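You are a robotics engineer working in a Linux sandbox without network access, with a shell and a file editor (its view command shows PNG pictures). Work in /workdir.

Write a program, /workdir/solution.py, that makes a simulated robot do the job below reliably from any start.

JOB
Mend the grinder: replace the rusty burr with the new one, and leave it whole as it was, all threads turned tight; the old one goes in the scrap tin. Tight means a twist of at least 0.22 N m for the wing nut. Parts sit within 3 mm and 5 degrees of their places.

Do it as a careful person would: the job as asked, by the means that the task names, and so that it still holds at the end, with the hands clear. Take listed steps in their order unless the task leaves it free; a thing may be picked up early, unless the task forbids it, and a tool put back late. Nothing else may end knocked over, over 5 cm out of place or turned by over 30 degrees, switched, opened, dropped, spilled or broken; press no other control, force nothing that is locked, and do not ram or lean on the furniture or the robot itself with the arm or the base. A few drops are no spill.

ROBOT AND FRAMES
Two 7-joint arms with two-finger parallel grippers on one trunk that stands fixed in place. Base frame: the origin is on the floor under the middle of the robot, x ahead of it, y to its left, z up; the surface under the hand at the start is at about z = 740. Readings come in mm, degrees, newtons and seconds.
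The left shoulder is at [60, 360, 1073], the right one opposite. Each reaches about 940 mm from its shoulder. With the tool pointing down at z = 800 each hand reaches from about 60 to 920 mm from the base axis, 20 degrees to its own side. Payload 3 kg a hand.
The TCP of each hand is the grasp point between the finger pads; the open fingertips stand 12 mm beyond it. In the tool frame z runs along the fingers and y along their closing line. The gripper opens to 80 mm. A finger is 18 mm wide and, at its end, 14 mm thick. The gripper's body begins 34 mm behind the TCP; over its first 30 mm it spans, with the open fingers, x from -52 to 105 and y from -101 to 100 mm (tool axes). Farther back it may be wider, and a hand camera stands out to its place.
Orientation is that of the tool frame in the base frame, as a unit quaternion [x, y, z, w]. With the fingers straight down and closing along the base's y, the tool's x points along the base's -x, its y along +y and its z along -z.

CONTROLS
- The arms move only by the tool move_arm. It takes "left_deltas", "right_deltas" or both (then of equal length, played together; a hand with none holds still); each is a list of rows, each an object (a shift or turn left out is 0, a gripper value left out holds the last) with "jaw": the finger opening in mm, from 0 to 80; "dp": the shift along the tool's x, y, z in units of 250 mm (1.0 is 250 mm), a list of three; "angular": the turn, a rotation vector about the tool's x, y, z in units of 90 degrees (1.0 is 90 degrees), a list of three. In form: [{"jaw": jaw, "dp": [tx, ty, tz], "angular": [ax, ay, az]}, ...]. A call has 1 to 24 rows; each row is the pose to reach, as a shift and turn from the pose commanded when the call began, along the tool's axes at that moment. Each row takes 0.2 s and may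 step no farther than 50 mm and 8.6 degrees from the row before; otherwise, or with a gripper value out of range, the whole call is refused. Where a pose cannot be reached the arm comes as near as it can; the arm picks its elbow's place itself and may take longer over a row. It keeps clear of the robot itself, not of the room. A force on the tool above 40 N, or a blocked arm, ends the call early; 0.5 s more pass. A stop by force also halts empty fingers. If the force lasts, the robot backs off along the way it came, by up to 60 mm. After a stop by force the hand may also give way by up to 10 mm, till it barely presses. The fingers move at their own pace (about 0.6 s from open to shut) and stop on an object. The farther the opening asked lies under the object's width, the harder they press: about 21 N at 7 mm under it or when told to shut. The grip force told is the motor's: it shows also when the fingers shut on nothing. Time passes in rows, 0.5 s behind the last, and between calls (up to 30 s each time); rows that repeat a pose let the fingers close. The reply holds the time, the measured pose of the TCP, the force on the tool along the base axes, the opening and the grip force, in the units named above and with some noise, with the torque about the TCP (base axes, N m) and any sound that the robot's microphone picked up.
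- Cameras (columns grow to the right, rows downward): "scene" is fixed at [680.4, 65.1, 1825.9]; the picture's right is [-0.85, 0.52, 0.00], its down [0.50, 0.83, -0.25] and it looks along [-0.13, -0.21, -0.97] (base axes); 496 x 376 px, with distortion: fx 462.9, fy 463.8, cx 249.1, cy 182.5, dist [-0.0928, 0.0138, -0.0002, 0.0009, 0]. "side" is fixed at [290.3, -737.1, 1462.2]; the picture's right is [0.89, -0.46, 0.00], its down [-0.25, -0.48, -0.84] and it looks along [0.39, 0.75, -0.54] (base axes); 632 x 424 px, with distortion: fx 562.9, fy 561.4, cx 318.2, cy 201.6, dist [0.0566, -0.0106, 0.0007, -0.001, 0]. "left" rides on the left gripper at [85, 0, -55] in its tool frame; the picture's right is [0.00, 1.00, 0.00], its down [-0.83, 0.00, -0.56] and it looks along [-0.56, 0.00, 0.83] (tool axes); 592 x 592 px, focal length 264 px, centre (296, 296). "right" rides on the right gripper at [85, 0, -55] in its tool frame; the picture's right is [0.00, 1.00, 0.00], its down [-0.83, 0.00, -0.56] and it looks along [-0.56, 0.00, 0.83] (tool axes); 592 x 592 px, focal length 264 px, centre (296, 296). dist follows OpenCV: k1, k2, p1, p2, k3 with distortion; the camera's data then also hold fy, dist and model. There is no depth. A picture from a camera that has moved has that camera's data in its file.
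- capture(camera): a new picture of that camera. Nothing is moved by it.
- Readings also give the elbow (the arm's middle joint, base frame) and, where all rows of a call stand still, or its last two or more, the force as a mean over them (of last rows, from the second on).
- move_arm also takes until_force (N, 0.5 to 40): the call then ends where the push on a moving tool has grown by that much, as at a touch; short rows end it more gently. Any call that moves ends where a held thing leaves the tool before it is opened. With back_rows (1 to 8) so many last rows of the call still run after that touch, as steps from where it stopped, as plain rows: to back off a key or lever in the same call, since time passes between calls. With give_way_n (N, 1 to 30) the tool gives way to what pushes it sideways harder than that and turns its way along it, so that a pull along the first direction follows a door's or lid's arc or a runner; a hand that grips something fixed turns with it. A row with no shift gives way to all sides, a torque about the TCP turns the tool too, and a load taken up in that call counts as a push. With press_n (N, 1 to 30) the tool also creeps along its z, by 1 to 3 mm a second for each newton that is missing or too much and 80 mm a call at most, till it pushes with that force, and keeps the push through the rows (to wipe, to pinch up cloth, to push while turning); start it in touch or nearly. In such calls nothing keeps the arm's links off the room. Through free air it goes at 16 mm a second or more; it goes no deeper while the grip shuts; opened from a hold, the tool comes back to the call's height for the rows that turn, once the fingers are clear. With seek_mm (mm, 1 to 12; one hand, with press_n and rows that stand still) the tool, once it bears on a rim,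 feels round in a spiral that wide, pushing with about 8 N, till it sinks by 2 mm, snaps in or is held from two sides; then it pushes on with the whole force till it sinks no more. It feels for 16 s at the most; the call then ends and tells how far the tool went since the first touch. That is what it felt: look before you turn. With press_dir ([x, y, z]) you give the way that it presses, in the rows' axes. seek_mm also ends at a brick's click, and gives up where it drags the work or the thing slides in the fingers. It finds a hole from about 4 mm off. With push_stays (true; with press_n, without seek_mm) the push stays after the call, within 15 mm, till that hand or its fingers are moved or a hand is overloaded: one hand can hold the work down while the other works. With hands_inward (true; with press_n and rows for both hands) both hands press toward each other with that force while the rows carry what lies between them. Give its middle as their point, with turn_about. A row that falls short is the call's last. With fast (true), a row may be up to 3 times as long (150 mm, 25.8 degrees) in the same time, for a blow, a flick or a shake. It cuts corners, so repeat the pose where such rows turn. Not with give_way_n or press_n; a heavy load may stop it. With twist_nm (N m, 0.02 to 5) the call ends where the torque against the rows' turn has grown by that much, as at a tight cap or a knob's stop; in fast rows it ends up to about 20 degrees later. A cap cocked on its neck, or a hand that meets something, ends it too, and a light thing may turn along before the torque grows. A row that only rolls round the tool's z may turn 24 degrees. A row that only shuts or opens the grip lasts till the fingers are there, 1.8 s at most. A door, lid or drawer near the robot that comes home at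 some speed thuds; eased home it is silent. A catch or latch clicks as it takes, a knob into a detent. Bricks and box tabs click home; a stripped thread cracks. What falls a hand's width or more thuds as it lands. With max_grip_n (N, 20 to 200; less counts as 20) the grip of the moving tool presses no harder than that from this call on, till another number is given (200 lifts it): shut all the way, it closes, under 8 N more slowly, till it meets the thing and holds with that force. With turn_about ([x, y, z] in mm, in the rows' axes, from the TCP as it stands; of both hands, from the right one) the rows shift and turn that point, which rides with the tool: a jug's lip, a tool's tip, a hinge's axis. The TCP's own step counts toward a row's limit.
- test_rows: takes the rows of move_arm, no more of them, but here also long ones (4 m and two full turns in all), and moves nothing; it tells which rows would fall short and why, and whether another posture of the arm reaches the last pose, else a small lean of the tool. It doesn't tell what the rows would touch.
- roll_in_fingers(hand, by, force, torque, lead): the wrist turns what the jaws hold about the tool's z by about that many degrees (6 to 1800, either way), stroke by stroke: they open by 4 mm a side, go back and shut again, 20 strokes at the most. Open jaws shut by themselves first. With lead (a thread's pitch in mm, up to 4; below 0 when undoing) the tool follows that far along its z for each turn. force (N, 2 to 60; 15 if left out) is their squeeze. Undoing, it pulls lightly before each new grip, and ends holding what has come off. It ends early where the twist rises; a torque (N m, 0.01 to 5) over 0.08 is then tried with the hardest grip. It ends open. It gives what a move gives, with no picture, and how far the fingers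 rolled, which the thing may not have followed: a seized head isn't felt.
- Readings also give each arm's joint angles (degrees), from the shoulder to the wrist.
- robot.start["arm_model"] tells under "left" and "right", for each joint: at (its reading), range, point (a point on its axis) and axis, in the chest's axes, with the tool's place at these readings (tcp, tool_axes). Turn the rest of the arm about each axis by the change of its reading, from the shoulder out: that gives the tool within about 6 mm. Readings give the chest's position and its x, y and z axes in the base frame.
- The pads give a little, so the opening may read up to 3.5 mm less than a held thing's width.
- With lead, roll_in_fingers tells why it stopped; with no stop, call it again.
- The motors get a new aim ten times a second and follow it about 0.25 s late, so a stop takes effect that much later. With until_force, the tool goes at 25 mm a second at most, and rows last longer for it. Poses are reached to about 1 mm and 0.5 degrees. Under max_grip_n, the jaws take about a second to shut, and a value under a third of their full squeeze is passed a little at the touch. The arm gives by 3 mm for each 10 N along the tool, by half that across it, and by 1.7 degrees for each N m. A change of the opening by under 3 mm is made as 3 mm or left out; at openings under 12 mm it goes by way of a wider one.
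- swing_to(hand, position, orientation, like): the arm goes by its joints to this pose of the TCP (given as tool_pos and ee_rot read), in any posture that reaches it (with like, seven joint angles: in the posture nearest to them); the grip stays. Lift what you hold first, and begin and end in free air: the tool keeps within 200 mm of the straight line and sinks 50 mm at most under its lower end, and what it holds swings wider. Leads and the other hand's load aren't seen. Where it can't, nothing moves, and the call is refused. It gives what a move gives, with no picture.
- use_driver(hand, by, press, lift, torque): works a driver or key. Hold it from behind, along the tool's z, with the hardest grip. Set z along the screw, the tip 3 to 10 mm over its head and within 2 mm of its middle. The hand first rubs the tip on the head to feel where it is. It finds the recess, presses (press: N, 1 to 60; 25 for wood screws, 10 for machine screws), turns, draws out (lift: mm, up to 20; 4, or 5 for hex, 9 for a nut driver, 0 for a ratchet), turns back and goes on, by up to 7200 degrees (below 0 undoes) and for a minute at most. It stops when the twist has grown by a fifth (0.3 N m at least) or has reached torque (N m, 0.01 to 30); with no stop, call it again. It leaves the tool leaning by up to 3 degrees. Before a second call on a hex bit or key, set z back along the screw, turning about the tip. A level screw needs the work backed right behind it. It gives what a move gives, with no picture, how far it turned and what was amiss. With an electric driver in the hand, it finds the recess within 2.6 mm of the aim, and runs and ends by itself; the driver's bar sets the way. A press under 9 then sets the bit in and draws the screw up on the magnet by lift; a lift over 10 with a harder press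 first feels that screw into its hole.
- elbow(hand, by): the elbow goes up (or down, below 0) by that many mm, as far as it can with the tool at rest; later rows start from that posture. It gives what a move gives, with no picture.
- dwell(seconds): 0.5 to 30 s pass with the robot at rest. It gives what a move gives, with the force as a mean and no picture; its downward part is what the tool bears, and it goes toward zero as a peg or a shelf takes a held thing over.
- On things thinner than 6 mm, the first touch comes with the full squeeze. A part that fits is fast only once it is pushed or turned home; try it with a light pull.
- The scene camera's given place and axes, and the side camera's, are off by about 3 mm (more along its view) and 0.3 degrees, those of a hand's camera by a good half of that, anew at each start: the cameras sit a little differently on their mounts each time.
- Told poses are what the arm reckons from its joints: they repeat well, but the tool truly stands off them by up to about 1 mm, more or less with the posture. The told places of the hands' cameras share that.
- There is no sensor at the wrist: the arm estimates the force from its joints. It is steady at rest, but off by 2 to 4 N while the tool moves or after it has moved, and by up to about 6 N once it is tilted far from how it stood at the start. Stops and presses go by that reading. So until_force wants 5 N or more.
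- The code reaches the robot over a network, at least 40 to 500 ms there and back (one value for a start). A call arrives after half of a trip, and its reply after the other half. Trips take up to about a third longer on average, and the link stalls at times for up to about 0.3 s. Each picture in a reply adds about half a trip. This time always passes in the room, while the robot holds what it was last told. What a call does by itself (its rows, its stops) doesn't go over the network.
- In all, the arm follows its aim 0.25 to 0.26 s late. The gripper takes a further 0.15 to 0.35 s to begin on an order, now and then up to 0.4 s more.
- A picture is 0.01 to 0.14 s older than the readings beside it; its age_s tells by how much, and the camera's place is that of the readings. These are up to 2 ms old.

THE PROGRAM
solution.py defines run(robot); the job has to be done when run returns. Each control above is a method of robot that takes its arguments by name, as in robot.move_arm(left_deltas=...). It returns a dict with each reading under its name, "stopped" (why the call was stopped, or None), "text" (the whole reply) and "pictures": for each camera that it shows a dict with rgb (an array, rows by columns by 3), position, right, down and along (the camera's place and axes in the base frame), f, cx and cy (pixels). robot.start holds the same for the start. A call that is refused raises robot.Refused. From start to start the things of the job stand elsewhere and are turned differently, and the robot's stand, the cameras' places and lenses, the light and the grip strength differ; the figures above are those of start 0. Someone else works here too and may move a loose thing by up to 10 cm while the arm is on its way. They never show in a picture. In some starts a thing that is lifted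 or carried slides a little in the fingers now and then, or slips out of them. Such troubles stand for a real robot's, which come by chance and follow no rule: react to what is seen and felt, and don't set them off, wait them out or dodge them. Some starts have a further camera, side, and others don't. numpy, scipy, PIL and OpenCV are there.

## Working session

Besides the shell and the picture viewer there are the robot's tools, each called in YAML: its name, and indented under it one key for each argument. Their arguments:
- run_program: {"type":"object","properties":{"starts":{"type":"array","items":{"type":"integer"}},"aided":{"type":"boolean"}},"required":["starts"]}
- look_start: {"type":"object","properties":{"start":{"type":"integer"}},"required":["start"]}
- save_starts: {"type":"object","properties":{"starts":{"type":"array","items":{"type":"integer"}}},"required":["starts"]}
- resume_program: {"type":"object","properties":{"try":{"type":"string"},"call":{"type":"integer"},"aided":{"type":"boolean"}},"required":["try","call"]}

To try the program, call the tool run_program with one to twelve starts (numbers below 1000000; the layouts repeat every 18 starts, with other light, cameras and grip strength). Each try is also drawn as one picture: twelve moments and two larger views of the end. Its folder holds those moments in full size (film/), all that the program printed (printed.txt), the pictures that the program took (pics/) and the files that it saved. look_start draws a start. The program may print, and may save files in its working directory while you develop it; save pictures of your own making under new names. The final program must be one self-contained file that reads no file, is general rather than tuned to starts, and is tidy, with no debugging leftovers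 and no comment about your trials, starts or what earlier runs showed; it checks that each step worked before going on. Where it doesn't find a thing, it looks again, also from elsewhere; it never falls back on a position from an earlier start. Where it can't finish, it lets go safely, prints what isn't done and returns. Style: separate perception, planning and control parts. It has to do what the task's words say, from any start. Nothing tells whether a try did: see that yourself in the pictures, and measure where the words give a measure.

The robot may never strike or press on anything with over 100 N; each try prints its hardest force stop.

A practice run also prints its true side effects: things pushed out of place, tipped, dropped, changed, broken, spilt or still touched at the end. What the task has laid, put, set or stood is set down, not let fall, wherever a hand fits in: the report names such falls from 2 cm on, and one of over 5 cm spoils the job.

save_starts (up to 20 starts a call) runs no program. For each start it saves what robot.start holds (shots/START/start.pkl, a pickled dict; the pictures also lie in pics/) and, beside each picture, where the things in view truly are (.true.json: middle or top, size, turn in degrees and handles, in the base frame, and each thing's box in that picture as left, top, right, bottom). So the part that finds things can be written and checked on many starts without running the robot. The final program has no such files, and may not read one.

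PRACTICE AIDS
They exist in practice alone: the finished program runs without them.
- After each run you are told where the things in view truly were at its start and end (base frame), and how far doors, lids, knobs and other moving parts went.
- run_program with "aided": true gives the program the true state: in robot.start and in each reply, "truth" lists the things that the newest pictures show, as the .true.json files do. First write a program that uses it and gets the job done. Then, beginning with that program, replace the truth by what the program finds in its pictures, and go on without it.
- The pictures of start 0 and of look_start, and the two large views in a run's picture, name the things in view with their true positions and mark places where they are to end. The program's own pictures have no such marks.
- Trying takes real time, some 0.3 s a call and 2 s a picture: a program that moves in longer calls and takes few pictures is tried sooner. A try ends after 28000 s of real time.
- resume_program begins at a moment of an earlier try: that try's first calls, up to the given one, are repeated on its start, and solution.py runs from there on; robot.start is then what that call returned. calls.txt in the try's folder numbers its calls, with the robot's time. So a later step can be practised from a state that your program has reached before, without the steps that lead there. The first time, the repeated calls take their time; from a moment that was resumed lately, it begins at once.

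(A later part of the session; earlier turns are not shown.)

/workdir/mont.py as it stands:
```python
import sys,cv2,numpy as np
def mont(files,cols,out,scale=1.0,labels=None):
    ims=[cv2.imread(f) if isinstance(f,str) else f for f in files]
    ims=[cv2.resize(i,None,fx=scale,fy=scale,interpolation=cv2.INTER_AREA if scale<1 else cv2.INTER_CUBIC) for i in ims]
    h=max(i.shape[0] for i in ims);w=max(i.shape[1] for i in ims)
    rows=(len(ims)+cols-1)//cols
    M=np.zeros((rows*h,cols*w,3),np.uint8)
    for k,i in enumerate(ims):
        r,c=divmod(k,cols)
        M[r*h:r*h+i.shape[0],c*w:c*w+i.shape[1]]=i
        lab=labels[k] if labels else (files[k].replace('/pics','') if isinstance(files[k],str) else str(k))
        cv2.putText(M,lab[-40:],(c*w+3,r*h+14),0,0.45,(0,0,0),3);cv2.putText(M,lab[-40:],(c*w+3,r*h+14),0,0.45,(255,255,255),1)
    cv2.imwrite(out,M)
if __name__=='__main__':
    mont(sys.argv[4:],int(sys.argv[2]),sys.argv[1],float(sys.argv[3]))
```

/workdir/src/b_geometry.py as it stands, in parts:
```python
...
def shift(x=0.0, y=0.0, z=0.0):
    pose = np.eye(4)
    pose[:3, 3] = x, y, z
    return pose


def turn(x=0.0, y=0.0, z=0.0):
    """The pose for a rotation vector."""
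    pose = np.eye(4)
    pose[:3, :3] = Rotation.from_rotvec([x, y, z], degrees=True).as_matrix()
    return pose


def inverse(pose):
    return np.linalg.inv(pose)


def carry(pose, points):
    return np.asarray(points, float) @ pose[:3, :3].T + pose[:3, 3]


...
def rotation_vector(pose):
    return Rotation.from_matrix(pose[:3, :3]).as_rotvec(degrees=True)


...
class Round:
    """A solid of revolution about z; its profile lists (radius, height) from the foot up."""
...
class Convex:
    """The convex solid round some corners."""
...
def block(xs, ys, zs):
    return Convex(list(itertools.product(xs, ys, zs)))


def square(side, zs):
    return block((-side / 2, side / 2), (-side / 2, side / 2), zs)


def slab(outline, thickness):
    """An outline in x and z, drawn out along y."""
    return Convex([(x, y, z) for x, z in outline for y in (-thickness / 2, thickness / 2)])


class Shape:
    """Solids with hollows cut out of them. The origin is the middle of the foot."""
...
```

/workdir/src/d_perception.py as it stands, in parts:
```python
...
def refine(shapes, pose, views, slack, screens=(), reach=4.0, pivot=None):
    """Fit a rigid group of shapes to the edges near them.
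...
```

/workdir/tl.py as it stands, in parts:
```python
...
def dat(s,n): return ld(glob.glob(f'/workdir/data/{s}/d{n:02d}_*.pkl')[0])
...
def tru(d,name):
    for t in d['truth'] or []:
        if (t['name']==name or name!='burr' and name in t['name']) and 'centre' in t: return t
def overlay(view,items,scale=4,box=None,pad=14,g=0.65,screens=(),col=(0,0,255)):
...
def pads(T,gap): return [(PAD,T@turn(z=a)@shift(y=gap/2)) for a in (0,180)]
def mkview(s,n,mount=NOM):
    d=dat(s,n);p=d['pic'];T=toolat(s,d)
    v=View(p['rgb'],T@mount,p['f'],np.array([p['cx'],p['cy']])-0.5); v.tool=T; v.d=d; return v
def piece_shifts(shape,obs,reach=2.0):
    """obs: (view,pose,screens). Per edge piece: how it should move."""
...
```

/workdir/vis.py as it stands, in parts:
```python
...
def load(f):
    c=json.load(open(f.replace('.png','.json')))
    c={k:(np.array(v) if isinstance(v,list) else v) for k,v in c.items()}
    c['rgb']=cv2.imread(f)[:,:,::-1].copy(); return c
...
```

View /workdir/v/a.png

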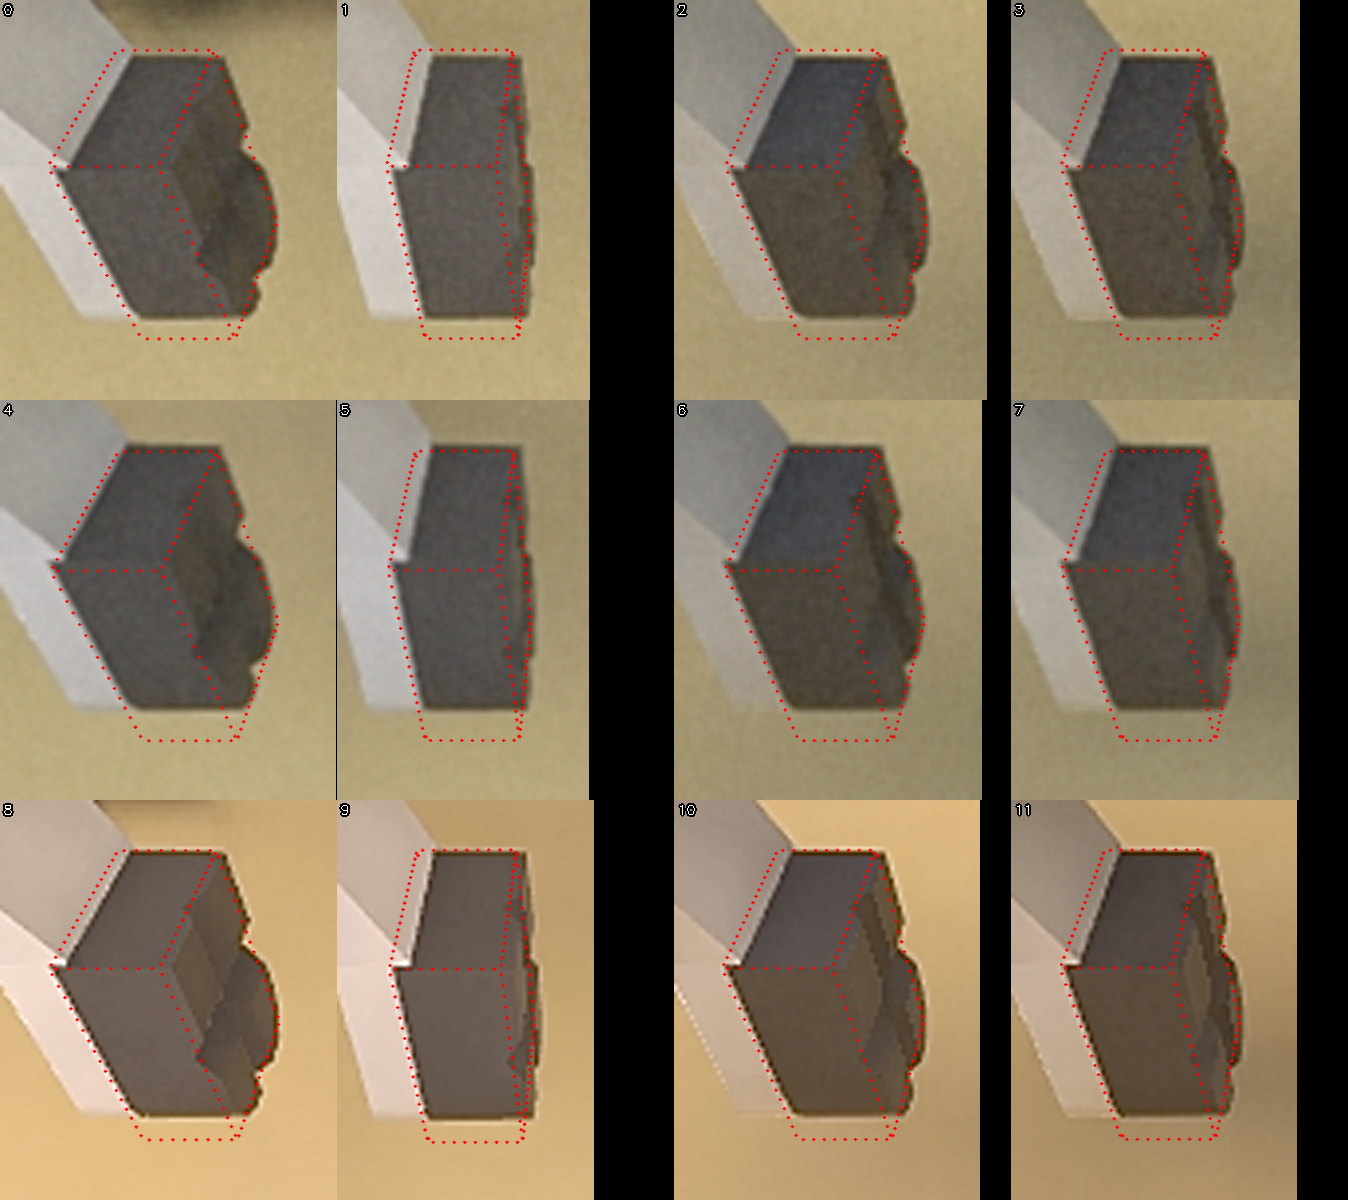

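```bash
cd /workdir; cat > src/c_shapes.py <<'E'
WING = [(8, 1), (22.8, 10), (22.8, 21.8), (15.6, 21.8), (8, 13)]
NUT = Shape([Round((10.5, 0), (10.5, 14)), slab(WING, 5.8), slab([(-x, z) for x, z in WING], 5.8)],
            [Round((5.1, 0), (5.1, 14))], period=180, grain=3)
BUSH = Shape([Round((14, 0), (14, 8))], [Round((6, 0), (6, 8))], grain=3)
CRANK = Shape([square(29, (0, 13)), block((14.5, 78), (-7.5, 7.5), (0, 7)),
               Round((7, 7), (8.5, 16), (11, 28), (12, 35), (11.7, 39), (10.5, 43), (8, 46.5), (4, 48.5), (1, 49), at=(68, 0), smooth=True)],
              [square(18.5, (0, 13))], period=360, grain=4)
BELL = Shape([Round((39, 0), (39, 37.5), (27, 41), (27, 82))], [Round((34, 0), (34, 34), (22.3, 37), (22.3, 82))])
RUNNER = Shape([Round((26, 0), (26, 12), (12, 12), (12, 75)), square(17, (75, 88))],
               [square(11, (0, 88))], period=90, grain=4)
BURR = Shape([Round((27, 0), (27, 13))], [Round((6, 0), (6, 13))], grain=4)
BASE = Shape([block((-58.7, 58.7), (-43.8, 43.8), (0, 10)), Round((41, 50), (41, 60), (34, 60), (34, 64))], period=360)
SPINDLE = Shape([Round((5, 64), (5, 181), (4, 182))], grain=3)
TIN = Shape([block((-60, 60), (-50, 50), (0, 25))], [block((-56, 56), (-46, 46), (4, 25))], period=180)
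PAD = Shape([block((-9, 9), (0.2, 8.9), (-5.5, 9.6))])
E
python3 t.py | head -24; cat > t2.py <<'E'
from tl import *
M=pickle.load(open('mounts.pkl','rb'))
def TP(d,name,sh,yaw=None):
    t=tru(d,name); y=t['yaw'] if yaw is None else yaw
    return shift(*t['centre'])@turn(z=y)@shift(*-sh.middle)
ims=[]
s=0;g=tru(dat(s,7),'nut')['centre']; G=shift(g[0],g[1],740)@turn(z=-90)
for n,it in [(22,[(RUNNER,77),(BURR,64)]),(25,[(BURR,64)]),(26,[(BURR,64)]),(29,[]),(35,[(BURR,64)]),(19,[(RUNNER,77),(BELL,60)])]:
    v=mkview(s,n,M[s]); items=[(BASE,np.eye(4)),(SPINDLE,np.eye(4))]+[(a,shift(z=b)) for a,b in it]
    P,q=refine(items,G,[v],[1,1,1,.2,.2,.2],pivot=G[:3,3]+[0,0,180]); print(n,carry(P,[0,0,180]),q)
    ims.append(overlay(v,[(a,P@b) for a,b in items],900))
mont([i[:, :620] if i.shape[1]>620 else i for i in ims],3,'v/a.png')
E
python3 t2.py
```

```text
0 mount [ 85.45  -1.05 -54.24] [ 0.03 -0.07  0.06] G off [0.64 0.22] rms 0.2363192193777013
0 mount [ 85.47  -1.02 -54.23] [ 0.04 -0.08  0.07] G off [0.64 0.22] rms 0.23210582314568803
   [0.84 0.47 0.33] [ 0.05 -0.12  0.04] 0.69
   [ 0.4  -0.16 -0.08] [ 0.02 -0.05  0.03] 0.66
   [ 0.61  0.4  -0.07] [-0.21 -0.1  -0.01] 0.67
   [ 0.69  0.01 -0.24] [ 0.06 -0.14  0.09] 0.65
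   [0.54 0.13 0.02] [ 0.27 -0.03  0.02] 0.68
1 mount [ 84.5   -0.42 -55.52] [-0.07 -0.11 -0.03] G off [-0.3   0.25] rms 0.2442031939467845
1 mount [ 84.52  -0.42 -55.52] [-0.07 -0.12 -0.03] G off [-0.3   0.25] rms 0.24157504424342946
   [-0.24  0.26  0.48] [ 0.11  0.02 -0.05] 0.66
   [-0.44  0.2   0.35] [ 0.11 -0.11 -0.02] 0.63
   [-0.13  0.19 -0.14] [-0.16  0.18  0.04] 0.67
   [-0.34  0.34 -0.31] [-0.1  -0.02  0.08] 0.61
   [-0.18  0.17 -0.2 ] [ 0.1  -0.06 -0.05] 0.66
2 mount [ 83.64  -0.47 -53.92] [-0.08 -0.1   0.1 ] G off [-0.28  0.71] rms 0.1971387254360698
2 mount [ 83.63  -0.46 -53.91] [-0.08 -0.1   0.11] G off [-0.28  0.7 ] rms 0.19654794171902812
   [-0.21  0.63  0.37] [ 0.1  -0.09 -0.02] 0.71
   [-0.36  0.63  0.19] [ 0.09 -0.11 -0.05] 0.7
   [-0.2   0.75 -0.1 ] [-0.1   0.11 -0.05] 0.71
   [-0.35  0.67 -0.16] [-0.1  -0.03  0.13] 0.69
   [-0.31  0.74 -0.26] [ 0.18 -0.08  0.07] 0.73
base
  0 [-58.7 -43.8   0. ] [-58.7  43.8   0. ]                 n= 375 w=0.98 move [-0.04  0.    0.  ] rms 0.14
  0 [-58.7  43.8   0. ] [58.7 43.8  0. ]                    n= 504 w=0.94 move [-0.   -0.04 -0.02] rms 0.26
22 [ 670.42 -190.1   919.69] 0.577467603084138
25 [ 671.06 -189.79  919.61] 0.647583385545004
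26 [ 670.52 -189.15  919.52] 0.467026445941576
29 [ 671.15 -190.58  918.51] 0.5719135830787363
35 [ 670.3  -188.99  919.67] 0.4308686986488586
19 [ 670.43 -189.36  920.2 ] 0.6078439563226371Exception ignored on flushing sys.stdout:
BrokenPipeError: [Errno 32] Broken pipe
```

View /workdir/v/a.png

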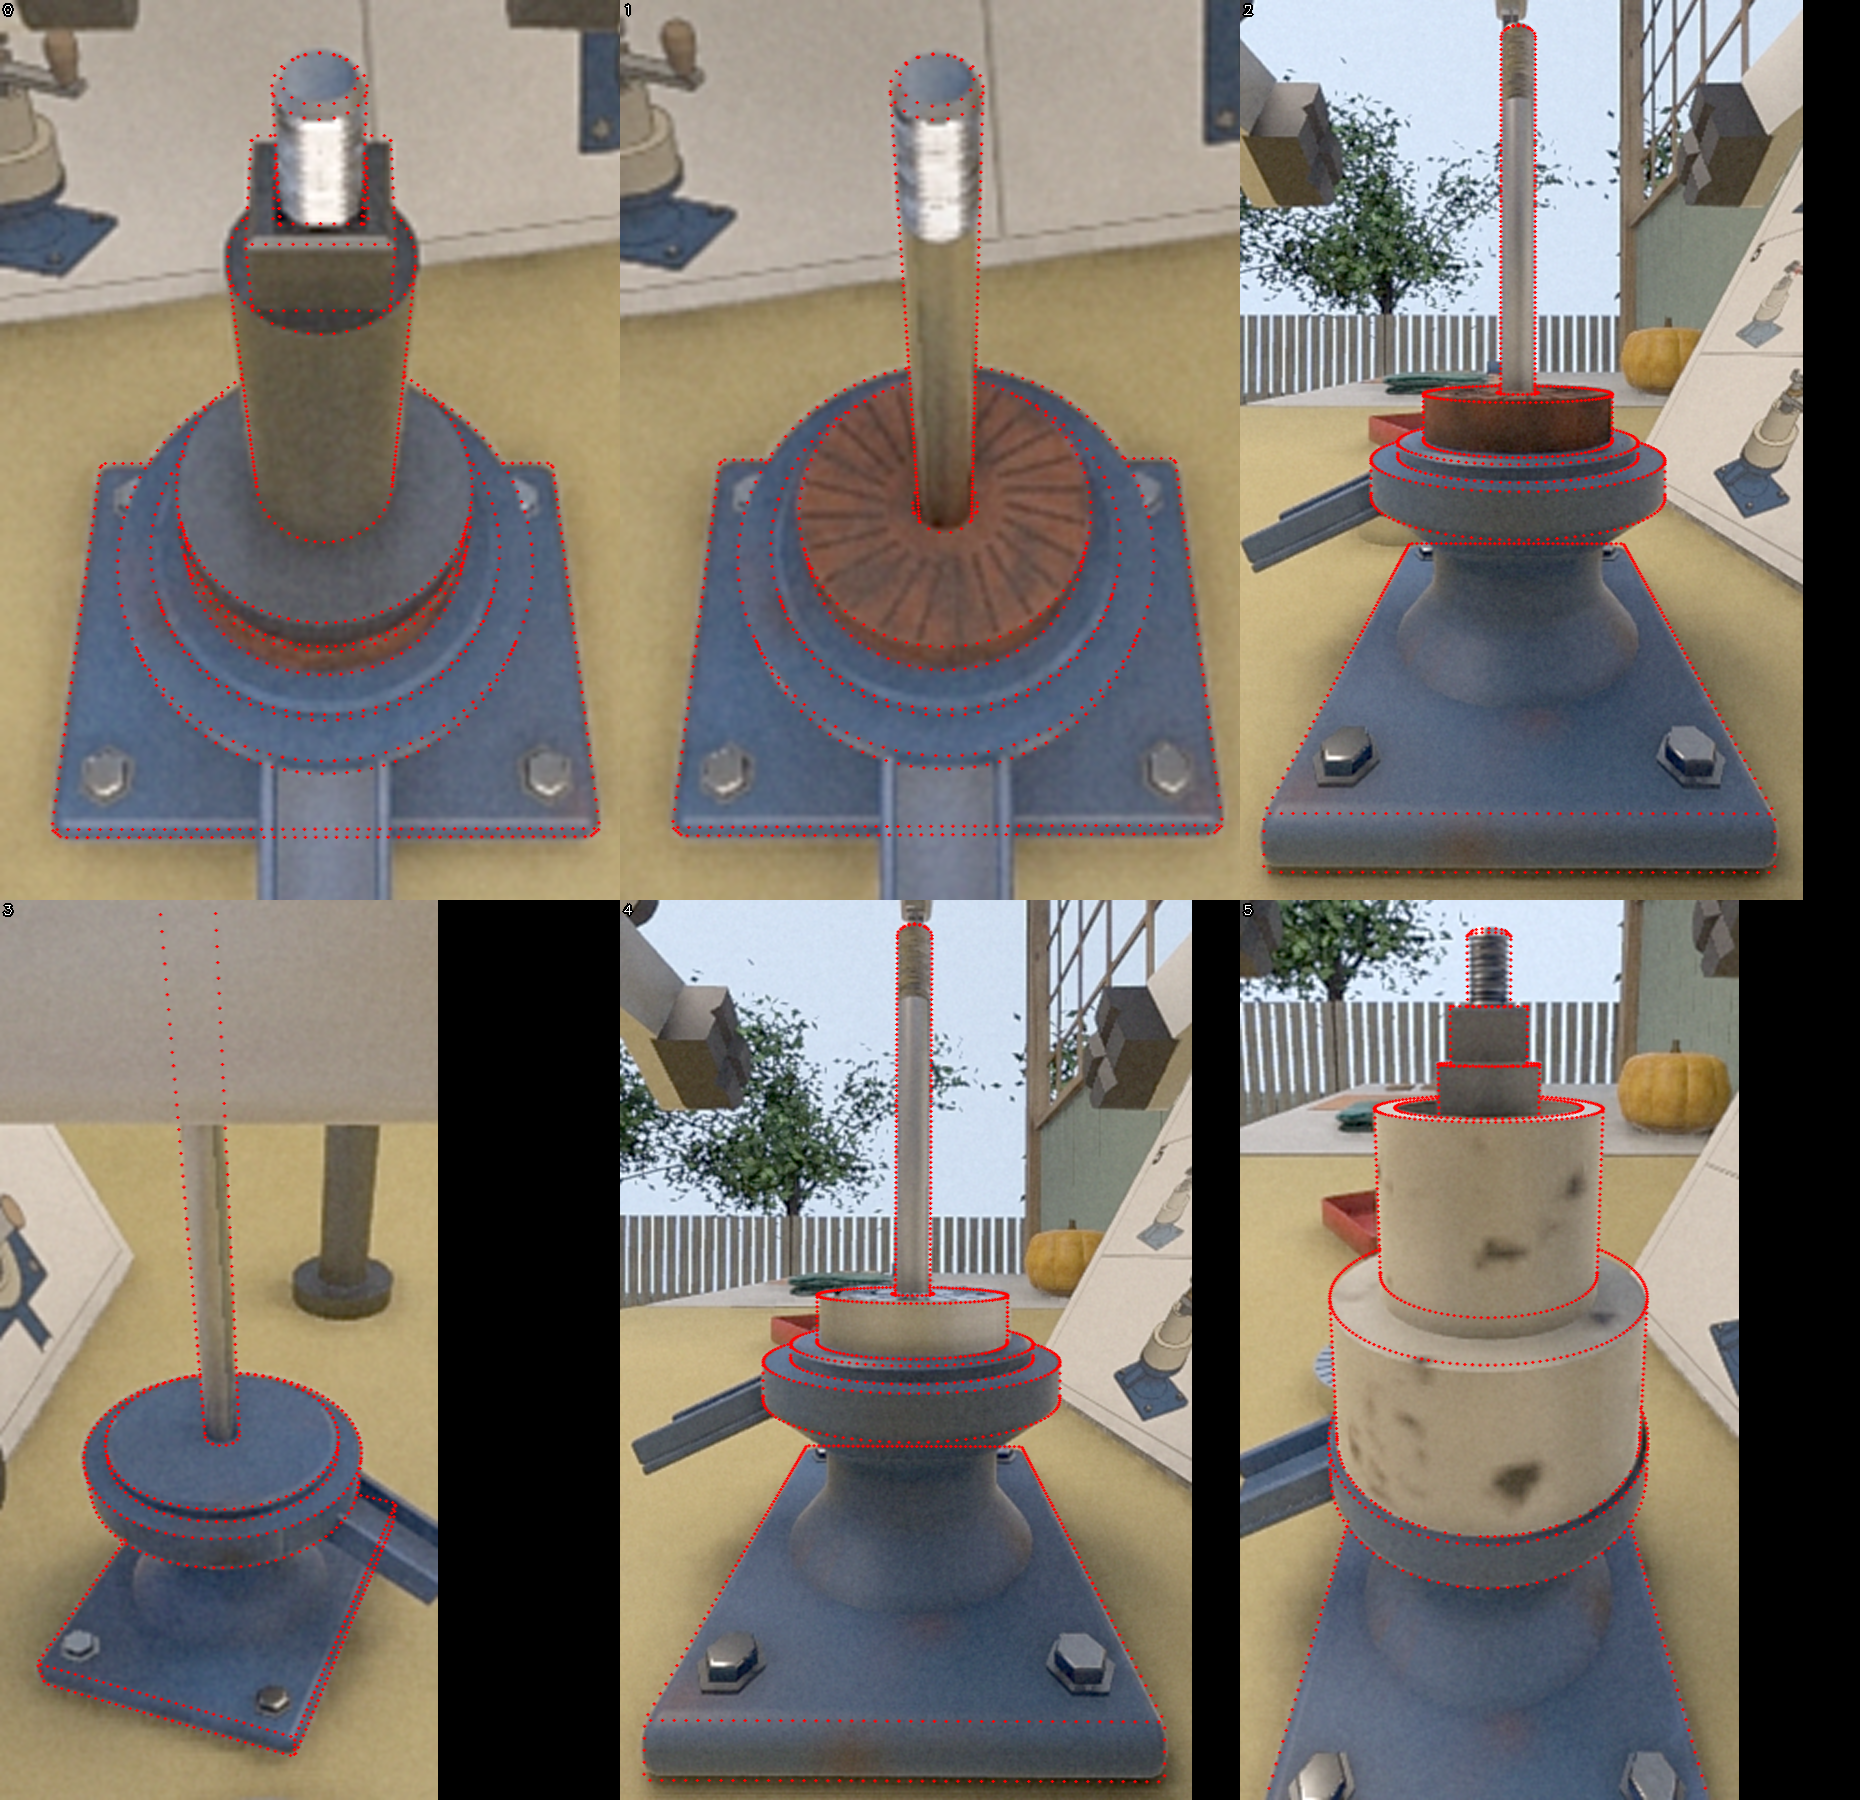

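```bash
cd /workdir; cat > src/c_shapes.py <<'E'
WING = [(8, 1), (22.8, 10), (22.8, 21.8), (15.6, 21.8), (8, 13)]
NUT = Shape([Round((10.5, 0), (10.5, 14)), slab(WING, 5.8), slab([(-x, z) for x, z in WING], 5.8)],
            [Round((5.1, 0), (5.1, 14))], period=180, grain=3)
BUSH = Shape([Round((14, 0), (14, 8))], [Round((6, 0), (6, 8))], grain=3)
CRANK = Shape([square(29, (0, 13)), block((14.5, 78), (-7.5, 7.5), (0, 7)),
               Round((7, 7), (8.5, 16), (11, 28), (12, 35), (11.7, 39), (10.5, 43), (8, 46.5), (4, 48.5), (1, 49), at=(68, 0), smooth=True)],
              [square(18.5, (0, 13))], period=360, grain=4)
BELL = Shape([Round((39, 0), (39, 37), (27, 37), (27, 82))], [Round((34.5, 0), (34.5, 33), (22.3, 33), (22.3, 82))])
RUNNER = Shape([Round((26, 0), (26, 12), (12, 12), (12, 75)), square(17, (75, 88))],
               [square(11.5, (0, 88))], period=90, grain=4)
BURR = Shape([Round((27, 0), (27, 13))], [Round((6, 0), (6, 13))], grain=4)
BASE = Shape([block((-58.7, 58.7), (-43.8, 43.8), (0, 10)), Round((41, 48), (41, 60), (33.5, 60), (33.5, 64)),
              Round((35, 10), (26, 30), (27, 38), (41, 48), smooth=True),
              Convex([(x, y, z + rise) for x in (-11, 11) for y, z in ((-38, 48), (-77, 33)) for rise in (0, 9)])], period=360)
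SPINDLE = Shape([Round((4.8, 64), (4.8, 181), (3.9, 182))], grain=3)
TIN = Shape([block((-60, 60), (-50, 50), (0, 25))], [block((-56, 56), (-46, 46), (4, 25))], period=180)
PAD = Shape([block((-9, 9), (0.2, 8.9), (-5.5, 9.6))])
E
python3 t.py > t.out; head -22 t.out | grep mount; tail -10 t.out; cat > t2.py <<'E'
from tl import *
M=pickle.load(open('mounts.pkl','rb'))
def TP(d,name,sh,yaw=None):
    t=tru(d,name); y=t['yaw'] if yaw is None else yaw
    return shift(*t['centre'])@turn(z=y)@shift(*-sh.middle)
ims=[];O={}
for s in (0,1,2):
  g=tru(dat(s,7),'nut')['centre']; G=shift(g[0],g[1],740)@turn(z=-90)
  for n,it in [(13,[(RUNNER,77),(BELL,60),(CRANK,152),(BUSH,165)]),(14,[(RUNNER,77),(BELL,60),(CRANK,152)]),(16,[(RUNNER,77),(BELL,60),(CRANK,152)]),(17,[(RUNNER,77),(BELL,60)]),(19,[(RUNNER,77),(BELL,60)]),(22,[(RUNNER,77),(BURR,64)]),(25,[(BURR,64)]),(26,[(BURR,64)]),(27,[])]:
    if s==2 and n>13: continue
    v=mkview(s,n,M[s]); items=[(BASE,np.eye(4)),(SPINDLE,np.eye(4))]+[(a,shift(z=b)) for a,b in it]
    P,q=refine(items,G,[v],[1,1,1,.2,.2,.2],pivot=G[:3,3]+[0,0,180]); print(s,n,carry(P,[0,0,180])-carry(G,[0,0,180]),round(q,2))
    for sh,lo in items: O.setdefault(sh,[]).append((v,P@lo,[(a,P@b) for a,b in items if a is not sh]))
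for s,n,name,sh in [(s,n,name,sh) for s in (0,1) for n,name,sh in [(12,'nut',NUT),(15,'bush',BUSH),(18,'crank',CRANK),(21,'bell',BELL),(24,'runner',RUNNER)]]+[(0,29,'burr',BURR),(0,31,'burr',BURR),(0,31,'bell',BELL),(0,36,'runner',RUNNER)]:
    v=mkview(s,n,M[s]); P0=TP(v.d,name,sh); P,q=refine([(sh,np.eye(4))],P0,[v],[2,2,.7,.2,.2,3],screens=pads(v.tool,v.d['gap'])); print(s,n,name,P[:3,3]-P0[:3,3],rotation_vector(P@inverse(P0)),round(q,2))
    O.setdefault(sh,[]).append((v,P,pads(v.tool,v.d['gap']))); ims.append(overlay(v,[(sh,P)],380))
for name in 'BASE SPINDLE RUNNER BELL BURR BUSH CRANK'.split():
    print(name); piece_shifts(globals()[name],O[globals()[name]])
mont(ims,5,'v/a.png')
E
python3 t2.py | grep -v 'n=  '
```

```text
0 mount [ 85.51  -1.02 -54.22] [ 0.03 -0.09  0.08] G off [0.63 0.21] rms 0.23876229112351605
0 mount [ 85.42  -1.06 -54.24] [ 0.02 -0.05  0.07] G off [0.63 0.21] rms 0.2569212931618442
1 mount [ 84.39  -0.49 -55.57] [-0.09 -0.05 -0.05] G off [-0.31  0.26] rms 0.2881001700559434
1 mount [ 84.49  -0.44 -55.53] [-0.08 -0.1  -0.03] G off [-0.3   0.25] rms 0.2559338456289
2 mount [ 83.51  -0.5  -53.97] [-0.09 -0.04  0.1 ] G off [-0.31  0.72] rms 0.2564681450604452
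2 mount [ 83.44  -0.5  -53.97] [-0.09 -0.02  0.1 ] G off [-0.3   0.71] rms 0.2520553501216122
pad
  0 [-9.   0.2 -5.5] [-9.   8.9 -5.5]                       n= 216 w=0.98 move [-0.23 -0.    0.16] rms 0.63
  0 [-9.   8.9 -5.5] [ 9.   8.9 -5.5]                       n= 468 w=0.85 move [ 0.   -0.68 -0.34] rms 0.83
  0 [-9.   0.2 -5.5] [ 9.   0.2 -5.5]                       n= 468 w=0.69 move [ 0.   -0.49 -0.03] rms 0.58
  0 [ 9.   0.2 -5.5] [ 9.   8.9 -5.5]                       n= 216 w=0.52 move [-0.21 -0.    0.07] rms 0.48
  0 [ 9.   0.2 -5.5] [9.  0.2 9.6]                          n= 396 w=0.51 move [ 0.08 -0.52 -0.  ] rms 0.52
  0 [-9.   0.2 -5.5] [-9.   0.2  9.6]                       n= 396 w=0.98 move [ 0.04 -0.17  0.  ] rms 0.41
  0 [-9.   0.2  9.6] [9.  0.2 9.6]                          n= 468 w=0.82 move [-0.   -0.38  0.2 ] rms 0.60
  0 [ 9.   8.9 -5.5] [9.  8.9 9.6]                          n= 396 w=0.99 move [-0.24  0.31 -0.  ] rms 0.20
  0 [9.  0.2 9.6] [9.  8.9 9.6]                             n= 216 w=0.98 move [-0.4 -0.   0. ] rms 0.55
0 13 [0.69 0.   0.27] 0.58
0 14 [ 0.32 -0.04  0.25] 0.6
0 16 [ 0.16 -0.15  0.24] 0.59
0 17 [ 0.37 -0.08 -0.07] 0.62
0 19 [0.43 0.46 0.15] 0.54
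0 22 [ 0.22 -0.1  -0.15] 0.57
0 25 [ 0.73  0.19 -0.09] 0.65
0 26 [ 0.52  0.85 -0.37] 0.45
0 27 [ 0.37  1.05 -0.84] 0.64
1 13 [-0.54  0.15  0.57] 0.58
1 14 [-0.26 -0.1   0.43] 0.56
1 16 [-0.42  0.28 -0.08] 0.55
1 17 [-0.33  0.22 -0.23] 0.58
1 19 [-0.56 -0.08 -0.16] 0.48
1 22 [-0.67  0.18  0.11] 0.5
1 25 [ 0.4   0.27 -0.17] 0.62
1 26 [-0.17  0.19 -0.02] 0.41
1 27 [-0.32  0.33 -0.33] 0.56
2 13 [-0.47  0.32  0.14] 0.59
0 12 nut [0.07 0.38 0.08] [-0.01 -0.06  0.05] 0.67
0 15 bush [ 0.61  0.05 -0.18] [-0.   -0.02 -0.  ] 0.69
0 18 crank [ 0.68 -0.5  -0.19] [-0.14 -0.05  0.27] 0.58
0 21 bell [ 1.06 -0.99  0.3 ] [ 0.03 -0.06  3.9 ] 0.64
0 24 runner [ 0.02 -0.34 -0.44] [-0.02  0.01  0.26] 0.6
1 12 nut [-0.26 -0.23 -0.11] [-0.   -0.05 -0.68] 0.68
1 15 bush [-0.39  0.53 -0.18] [ 0.   -0.03  0.  ] 0.71
1 18 crank [-0.18 -0.37 -0.15] [-0.09 -0.03  0.19] 0.52
1 21 bell [-0.81 -2.24  0.48] [ 0.15  0.13 -5.79] 0.68
1 24 runner [-0.53  0.18 -0.87] [ 0.13 -0.06 -0.12] 0.55
0 29 burr [ 0.46  0.51 -0.09] [-0.   -0.01 -0.  ] 0.71
0 31 burr [ 1.    0.03 -0.19] [ 0.03 -0.    0.  ] 0.75
0 31 bell [ 1.22 -0.17 -0.02] [ 0.04 -0.04 -0.  ] 0.55
0 36 runner [-0.54 -0.01 -0.12] [0.01 0.03 0.15] 0.12
BASE
  0 [-58.7 -43.8   0. ] [-58.7  43.8   0. ]                 n= 500 w=0.97 move [0.04 0.   0.01] rms 0.17
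  0 [-58.7 -43.8   0. ] [ 58.7 -43.8   0. ]                 n=1168 w=0.97 move [-0.   -0.38 -0.05] rms 0.23
  0 [ 58.7 -43.8   0. ] [58.7 43.8  0. ]                    n= 250 w=0.74 move [0.11 0.   0.05] rms 0.46
  0 [ 58.7 -43.8   0. ] [ 58.7 -43.8  10. ]                 n= 154 w=0.96 move [-0.53  0.02  0.  ] rms 0.26
  0 [-58.7 -43.8   0. ] [-58.7 -43.8  10. ]                 n= 182 w=0.98 move [ 1.05 -0.28  0.  ] rms 0.20
  0 [-58.7 -43.8  10. ] [ 58.7 -43.8  10. ]                 n=2009 w=0.92 move [-0.    0.24  0.  ] rms 0.40
  0 [ 58.7 -43.8  10. ] [58.7 43.8 10. ]                    n=1375 w=0.86 move [ 0.23 -0.    0.14] rms 0.21
  0 [-58.7 -43.8  10. ] [-58.7  43.8  10. ]                 n=1634 w=0.98 move [-0.58  0.   -1.43] rms 0.27
  0 [-58.7  43.8  10. ] [58.7 43.8 10. ]                    n= 995 w=0.95 move [ 0.    0.51 -1.48] rms 0.35
  1 rim r41.0 z48.0                                         n=2092 w=0.65 move [-0.33 -0.05] rms 0.45
  1 rim r41.0 z60.0                                         n=3985 w=0.84 move [-0.13  0.06] rms 0.38
  1 rim r33.5 z60.0                                         n= 579 w=0.79 move [-0.48  0.03] rms 0.32
  1 rim r33.5 z64.0                                         n=1570 w=0.71 move [ 0.07 -0.81] rms 0.34
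  3 [-11. -38.  48.] [-11. -77.  33.]                       n= 228 w=0.93 move [-1.13  0.17 -0.44] rms 0.79
  3 [-11. -77.  33.] [ 11. -77.  33.]                       n= 279 w=0.16 move [ 0.    0.1  -0.12] rms 0.77
  3 [ 11. -38.  48.] [ 11. -77.  33.]                       n= 232 w=0.34 move [-0.69  0.23 -0.59] rms 0.57
  3 [ 11. -77.  33.] [ 11. -77.  42.]                       n= 169 w=0.11 move [-0.72 -0.11 -0.  ] rms 0.53
  3 [ 11. -38.  57.] [ 11. -77.  42.]                       n= 937 w=0.81 move [ 0.55  0.26 -0.69] rms 0.57
  3 [-11. -77.  33.] [-11. -77.  42.]                       n= 169 w=0.13 move [-0.81  0.48  0.  ] rms 0.73
  3 [-11. -38.  57.] [-11. -77.  42.]                       n=1025 w=0.68 move [-0.29 -0.16  0.42] rms 0.43
  3 [-11. -77.  42.] [ 11. -77.  42.]                       n= 527 w=0.13 move [0.   0.1  0.24] rms 0.62
SPINDLE
  0 rim r4.8 z181.0                                         n= 686 w=0.91 move [ 0.16 -0.25] rms 0.47
  0 rim r3.9 z182.0                                         n= 557 w=0.90 move [0.01 0.26] rms 0.33
RUNNER
  0 rim r26.0 z0.0                                          n= 407 w=0.93 move [-0.42 -0.13] rms 0.35
  0 rim r26.0 z12.0                                         n= 977 w=0.75 move [ 0.02 -1.14] rms 0.29
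  0 rim r12.0 z12.0                                         n= 210 w=0.70 move [ 0.37 -0.32] rms 0.34
  0 rim r12.0 z75.0                                         n= 703 w=0.78 move [0.35 0.33] rms 0.40
  1 [-8.5 -8.5 75. ] [ 8.5 -8.5 75. ]                       n= 135 w=0.67 move [ 0.   -0.07  0.63] rms 0.50
  1 [ 8.5 -8.5 75. ] [ 8.5 -8.5 88. ]                       n= 153 w=0.74 move [-0.    0.09  0.  ] rms 0.36
  1 [-8.5 -8.5 75. ] [-8.5 -8.5 88. ]                       n= 143 w=0.67 move [ 0.03 -0.12 -0.  ] rms 0.34
  1 [-8.5 -8.5 88. ] [ 8.5 -8.5 88. ]                       n= 276 w=0.84 move [ 0.   -0.31 -0.07] rms 0.39
  1 [ 8.5 -8.5 88. ] [ 8.5  8.5 88. ]                       n= 254 w=0.87 move [-0.04  0.    0.06] rms 0.47
  1 [-8.5 -8.5 88. ] [-8.5  8.5 88. ]                       n= 264 w=0.87 move [ 0.22 -0.    1.22] rms 0.37
  1 [-8.5  8.5 88. ] [ 8.5  8.5 88. ]                       n= 219 w=0.88 move [-0.    0.14 -0.55] rms 0.41
  2 [-5.75 -5.75 88.  ] [ 5.75 -5.75 88.  ]                 n= 180 w=0.81 move [-0.    0.32 -0.05] rms 0.54
  2 [5.75 5.75 0.  ] [ 5.75  5.75 88.  ]                    n= 272 w=0.75 move [-0.28 -0.13 -0.  ] rms 0.48
  2 [ 5.75 -5.75 88.  ] [ 5.75  5.75 88.  ]                 n= 152 w=0.81 move [-0.57 -0.    0.26] rms 0.43
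  2 [-5.75  5.75  0.  ] [-5.75  5.75 88.  ]                 n= 270 w=0.73 move [ 0.07 -0.34  0.  ] rms 0.53
  2 [-5.75 -5.75 88.  ] [-5.75  5.75 88.  ]                 n= 176 w=0.87 move [ 0.41 -0.    0.  ] rms 0.34
  2 [-5.75  5.75 88.  ] [ 5.75  5.75 88.  ]                 n= 124 w=0.81 move [-0.   -0.33  0.58] rms 0.33
BELL
  0 rim r39.0 z0.0                                          n=1474 w=0.91 move [-0.03  0.06] rms 0.22
  0 rim r39.0 z37.0                                         n=3256 w=0.88 move [-0.1  -0.82] rms 0.29
  0 rim r27.0 z37.0                                         n=1446 w=0.73 move [-0.05 -0.25] rms 0.41
  0 rim r27.0 z82.0                                         n=2702 w=0.85 move [-0.07  0.07] rms 0.27
  1 rim r22.3 z33.0                                         n= 322 w=0.56 move [-0.12  0.01] rms 0.48
  1 rim r22.3 z82.0                                         n=2142 w=0.95 move [-0.15  0.08] rms 0.29
BURR
  0 rim r27.0 z0.0                                          n= 857 w=0.90 move [-0.21  0.39] rms 0.40
  0 rim r27.0 z13.0                                         n=1628 w=0.92 move [-0.    0.42] rms 0.39
  1 rim r6.0 z13.0                                          n= 254 w=0.85 move [-0.65  0.12] rms 0.30
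BUSH
  0 rim r14.0 z0.0                                          n= 308 w=0.94 move [-0.12 -0.22] rms 0.31
  0 rim r14.0 z8.0                                          n= 625 w=0.88 move [ 0.03 -0.08] rms 0.35
  1 rim r6.0 z8.0                                           n= 217 w=0.94 move [0.42 0.12] rms 0.30
CRANK
  0 [-14.5 -14.5   0. ] [-14.5  14.5   0. ]                 n= 164 w=0.89 move [0.17 0.   1.3 ] rms 0.48
  0 [-14.5 -14.5   0. ] [ 14.5 -14.5   0. ]                 n= 207 w=0.98 move [-0.    0.3   0.23] rms 0.41
  0 [ 14.5 -14.5   0. ] [ 14.5 -14.5  13. ]                 n= 103 w=0.96 move [ 0.09 -0.28  0.  ] rms 0.41
  0 [-14.5 -14.5   0. ] [-14.5 -14.5  13. ]                 n= 171 w=0.93 move [-0.08 -0.13 -0.  ] rms 0.33
  0 [-14.5 -14.5  13. ] [ 14.5 -14.5  13. ]                 n= 369 w=0.94 move [-0.  -0.1  0.2] rms 0.36
  0 [ 14.5 -14.5  13. ] [14.5 14.5 13. ]                    n= 308 w=0.84 move [ 0.33 -0.   -0.56] rms 0.27
  0 [-14.5 -14.5  13. ] [-14.5  14.5  13. ]                 n= 334 w=0.72 move [ 0.07  0.   -0.55] rms 0.29
  0 [-14.5  14.5  13. ] [14.5 14.5 13. ]                    n= 234 w=0.93 move [-0.    0.01  0.05] rms 0.32
  1 [14.5 -7.5  0. ] [78.  -7.5  0. ]                       n= 447 w=0.76 move [ 0.   -0.56  0.03] rms 0.62
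  1 [14.5 -7.5  7. ] [78.  -7.5  7. ]                       n= 750 w=0.94 move [ 0.   -0.23  0.18] rms 0.40
  1 [14.5  7.5  7. ] [78.   7.5  7. ]                       n= 644 w=0.95 move [ 0.    0.2  -0.55] rms 0.52
  3 [-9.25 -9.25 13.  ] [ 9.25 -9.25 13.  ]                 n= 156 w=0.94 move [-0.    0.46  0.08] rms 0.30
  3 [9.25 9.25 0.  ] [ 9.25  9.25 13.  ]                    n= 101 w=0.95 move [-0.2  -0.02 -0.  ] rms 0.29
  3 [ 9.25 -9.25 13.  ] [ 9.25  9.25 13.  ]                 n= 127 w=0.95 move [-0.4   0.   -0.14] rms 0.28
  3 [-9.25 -9.25 13.  ] [-9.25  9.25 13.  ]                 n= 156 w=0.68 move [ 0.72 -0.   -0.46] rms 0.17
  3 [-9.25  9.25 13.  ] [ 9.25  9.25 13.  ]                 n= 127 w=0.92 move [ 0.   -0.53  0.11] rms 0.23
```

View /workdir/v/a.png

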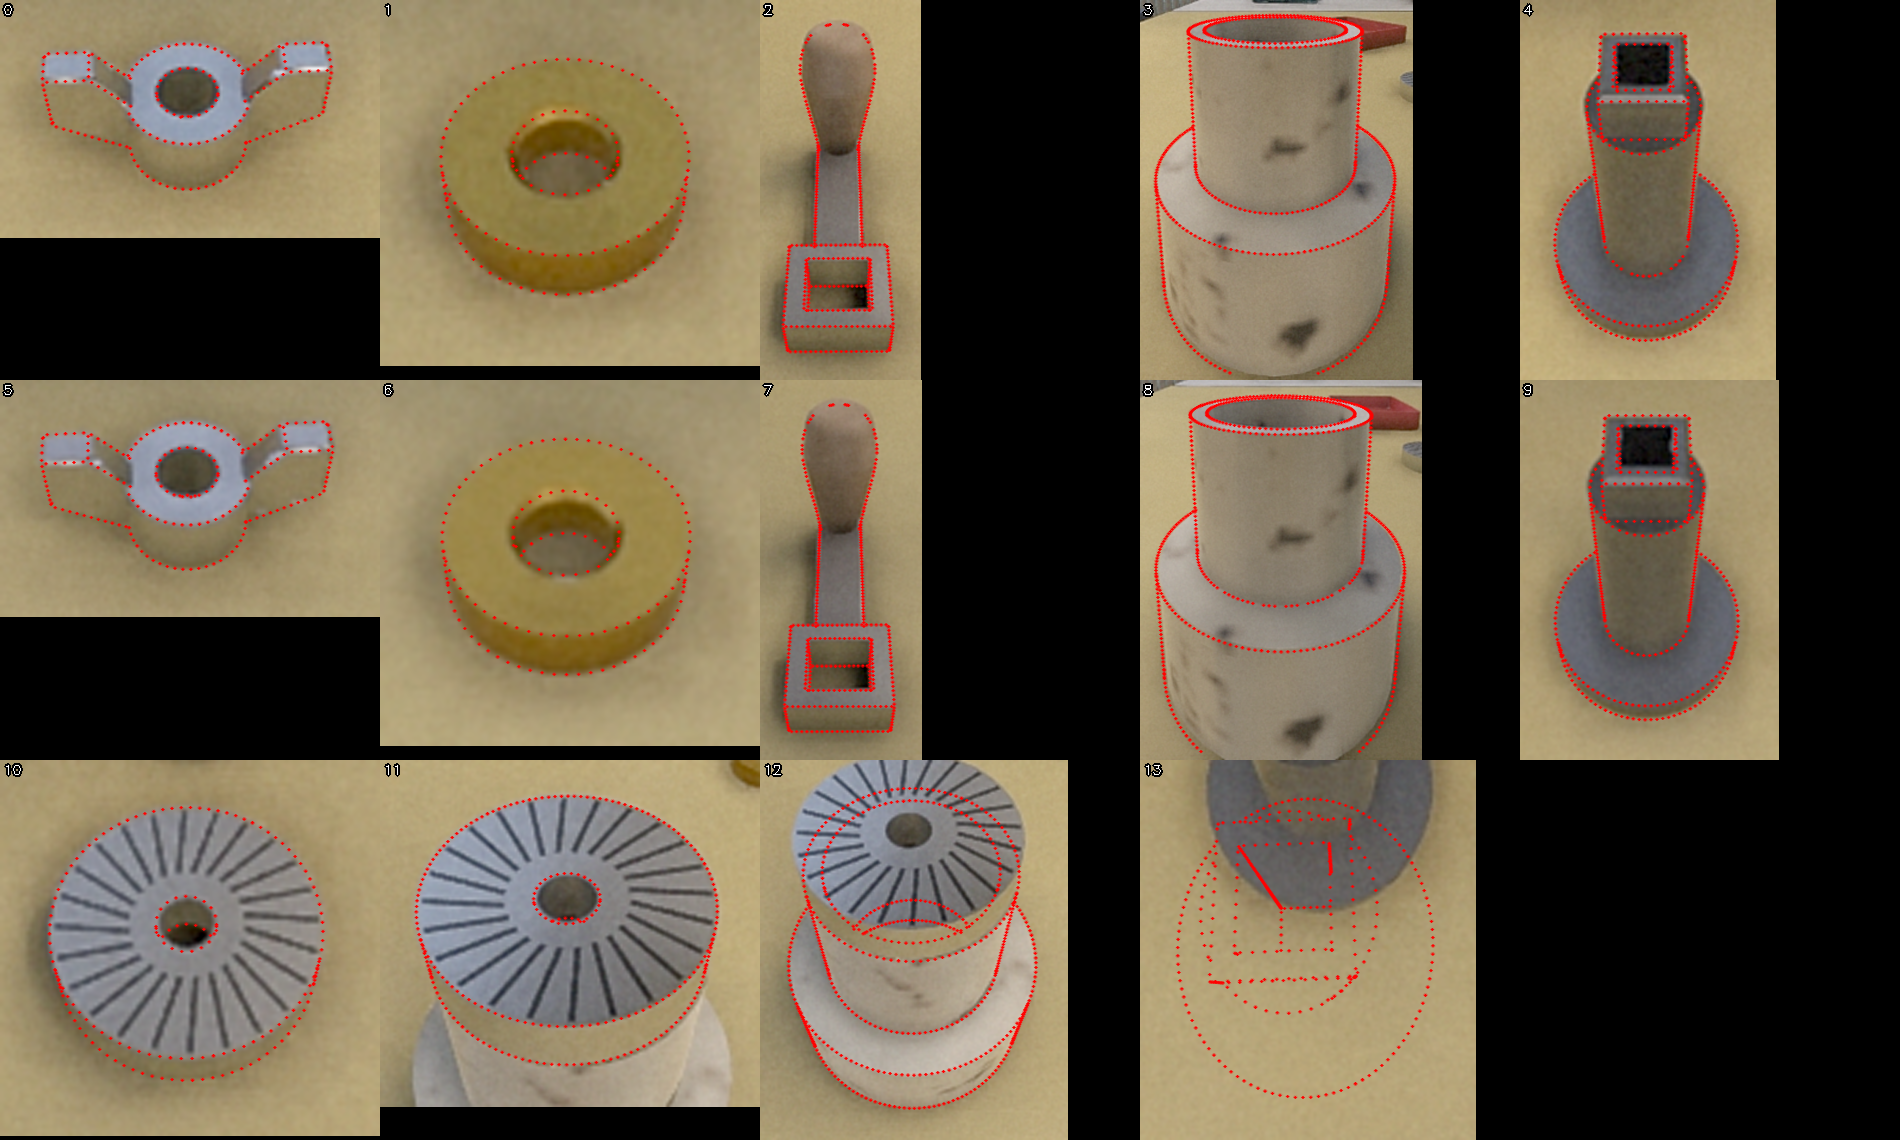

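```bash
cd /workdir; cat > src/c_shapes.py <<'E'
WING = [(8, 1), (22.8, 10), (22.8, 21.8), (15.6, 21.8), (8, 13)]
NUT = Shape([Round((10.5, 0), (10.5, 14)), slab(WING, 5.8), slab([(-x, z) for x, z in WING], 5.8)],
            [Round((5.1, 0), (5.1, 14))], period=180, grain=3)
BUSH = Shape([Round((14, 0), (14, 8))], [Round((5.8, 0), (5.8, 8))], grain=3)
KNOB = Round((7, 7), (8.5, 16), (11, 28), (12, 35), (11.7, 39), (10.5, 43), (8, 46.5), (4, 48.5), (1, 49),
             at=(68, 0), smooth=True)
CRANK = Shape([square(29, (0, 13)), block((14.5, 78), (-7.6, 7.6), (0, 7)), KNOB],
              [square(17.6, (0, 13))], period=360, grain=4)
BELL = Shape([Round((39, 0), (39, 36.2), (27, 36.2), (27, 82))],
             [Round((34.5, 0), (34.5, 32), (22.2, 32), (22.2, 82))])
RUNNER = Shape([Round((26, 0), (26, 11), (12.3, 11), (12.3, 75.2)), square(17, (75.2, 88))],
               [square(10.8, (0, 88))], period=90, grain=4)
BURR = Shape([Round((27, 0), (27, 13))], [Round((5.4, 0), (5.4, 13))], grain=4)
BASE = Shape([block((-58.7, 58.7), (-44, 44), (0, 9.5)), Round((40.8, 48), (40.8, 60), (33.3, 60), (33.3, 63.6)),
              Round((35, 10), (26, 30), (27, 38), (41, 48), smooth=True),
              Convex([(x, y, z + rise) for x in (-11.5, 11.5) for y, z in ((-38, 47), (-86, 29)) for rise in (0, 9)])], period=360)
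SPINDLE = Shape([Round((4.85, 64), (4.85, 181), (3.9, 182))], grain=3)
TIN = Shape([block((-60, 60), (-50, 50), (0, 25))], [block((-56, 56), (-46, 46), (4, 25))], period=180)
PAD = Shape([block((-9, 8.7), (0, 9.1), (-5.5, 9.6))])
LEAFLET = Shape([Convex([(x, y, z) for x in (-210, 210) for y, z in ((-96, 0), (40, 265), (96, 0))])], period=360, grain=16)
E
cat > t2.py <<'E'
from tl import *
import json
M=pickle.load(open('mounts.pkl','rb'))
for s in range(18):
    for f in glob.glob(f'shots/{s}/pics/*.true.json'):
        t=[x for x in json.load(open(f))['things'] if 'leaflet' in x['name']]
        if t: print(s,t[0]); break
ims=[]
for s in (0,1,2):
  for n in (2,8):
    v=mkview(s,n,M[s]); it=[]
    for name,sh in (('tin',TIN),('leaflet',LEAFLET)):
        t=[tru(dat(s,k),name) for k in range(1,30)]; t=[x for x in t if x]
        if t: t=t[0]; it.append((sh,shift(t['centre'][0],t['centre'][1],740)@turn(z=t['yaw'])))
    ims.append(overlay(v,it,1.0,box=(0,0,592,592)))
for s,n in ((0,28),(0,34),(1,9)):
    v=mkview(s,n,M[s]);t=tru(dat(s,2),'tin'); ims.append(overlay(v,[(TIN,shift(t['centre'][0],t['centre'][1],740)@turn(z=t['yaw']))],592))
mont(ims,3,'v/a.png')
E
python3 t2.py
```

```text
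Traceback (most recent call last):
  File "/workdir/t2.py", line 17, in <module>
    v=mkview(s,n,M[s]);t=tru(dat(s,2),'tin'); ims.append(overlay(v,[(TIN,shift(t['centre'][0],t['centre'][1],740)@turn(z=t['yaw']))],592))
                                                                               ~^^^^^^^^^^
TypeError: 'NoneType' object is not subscriptable
```

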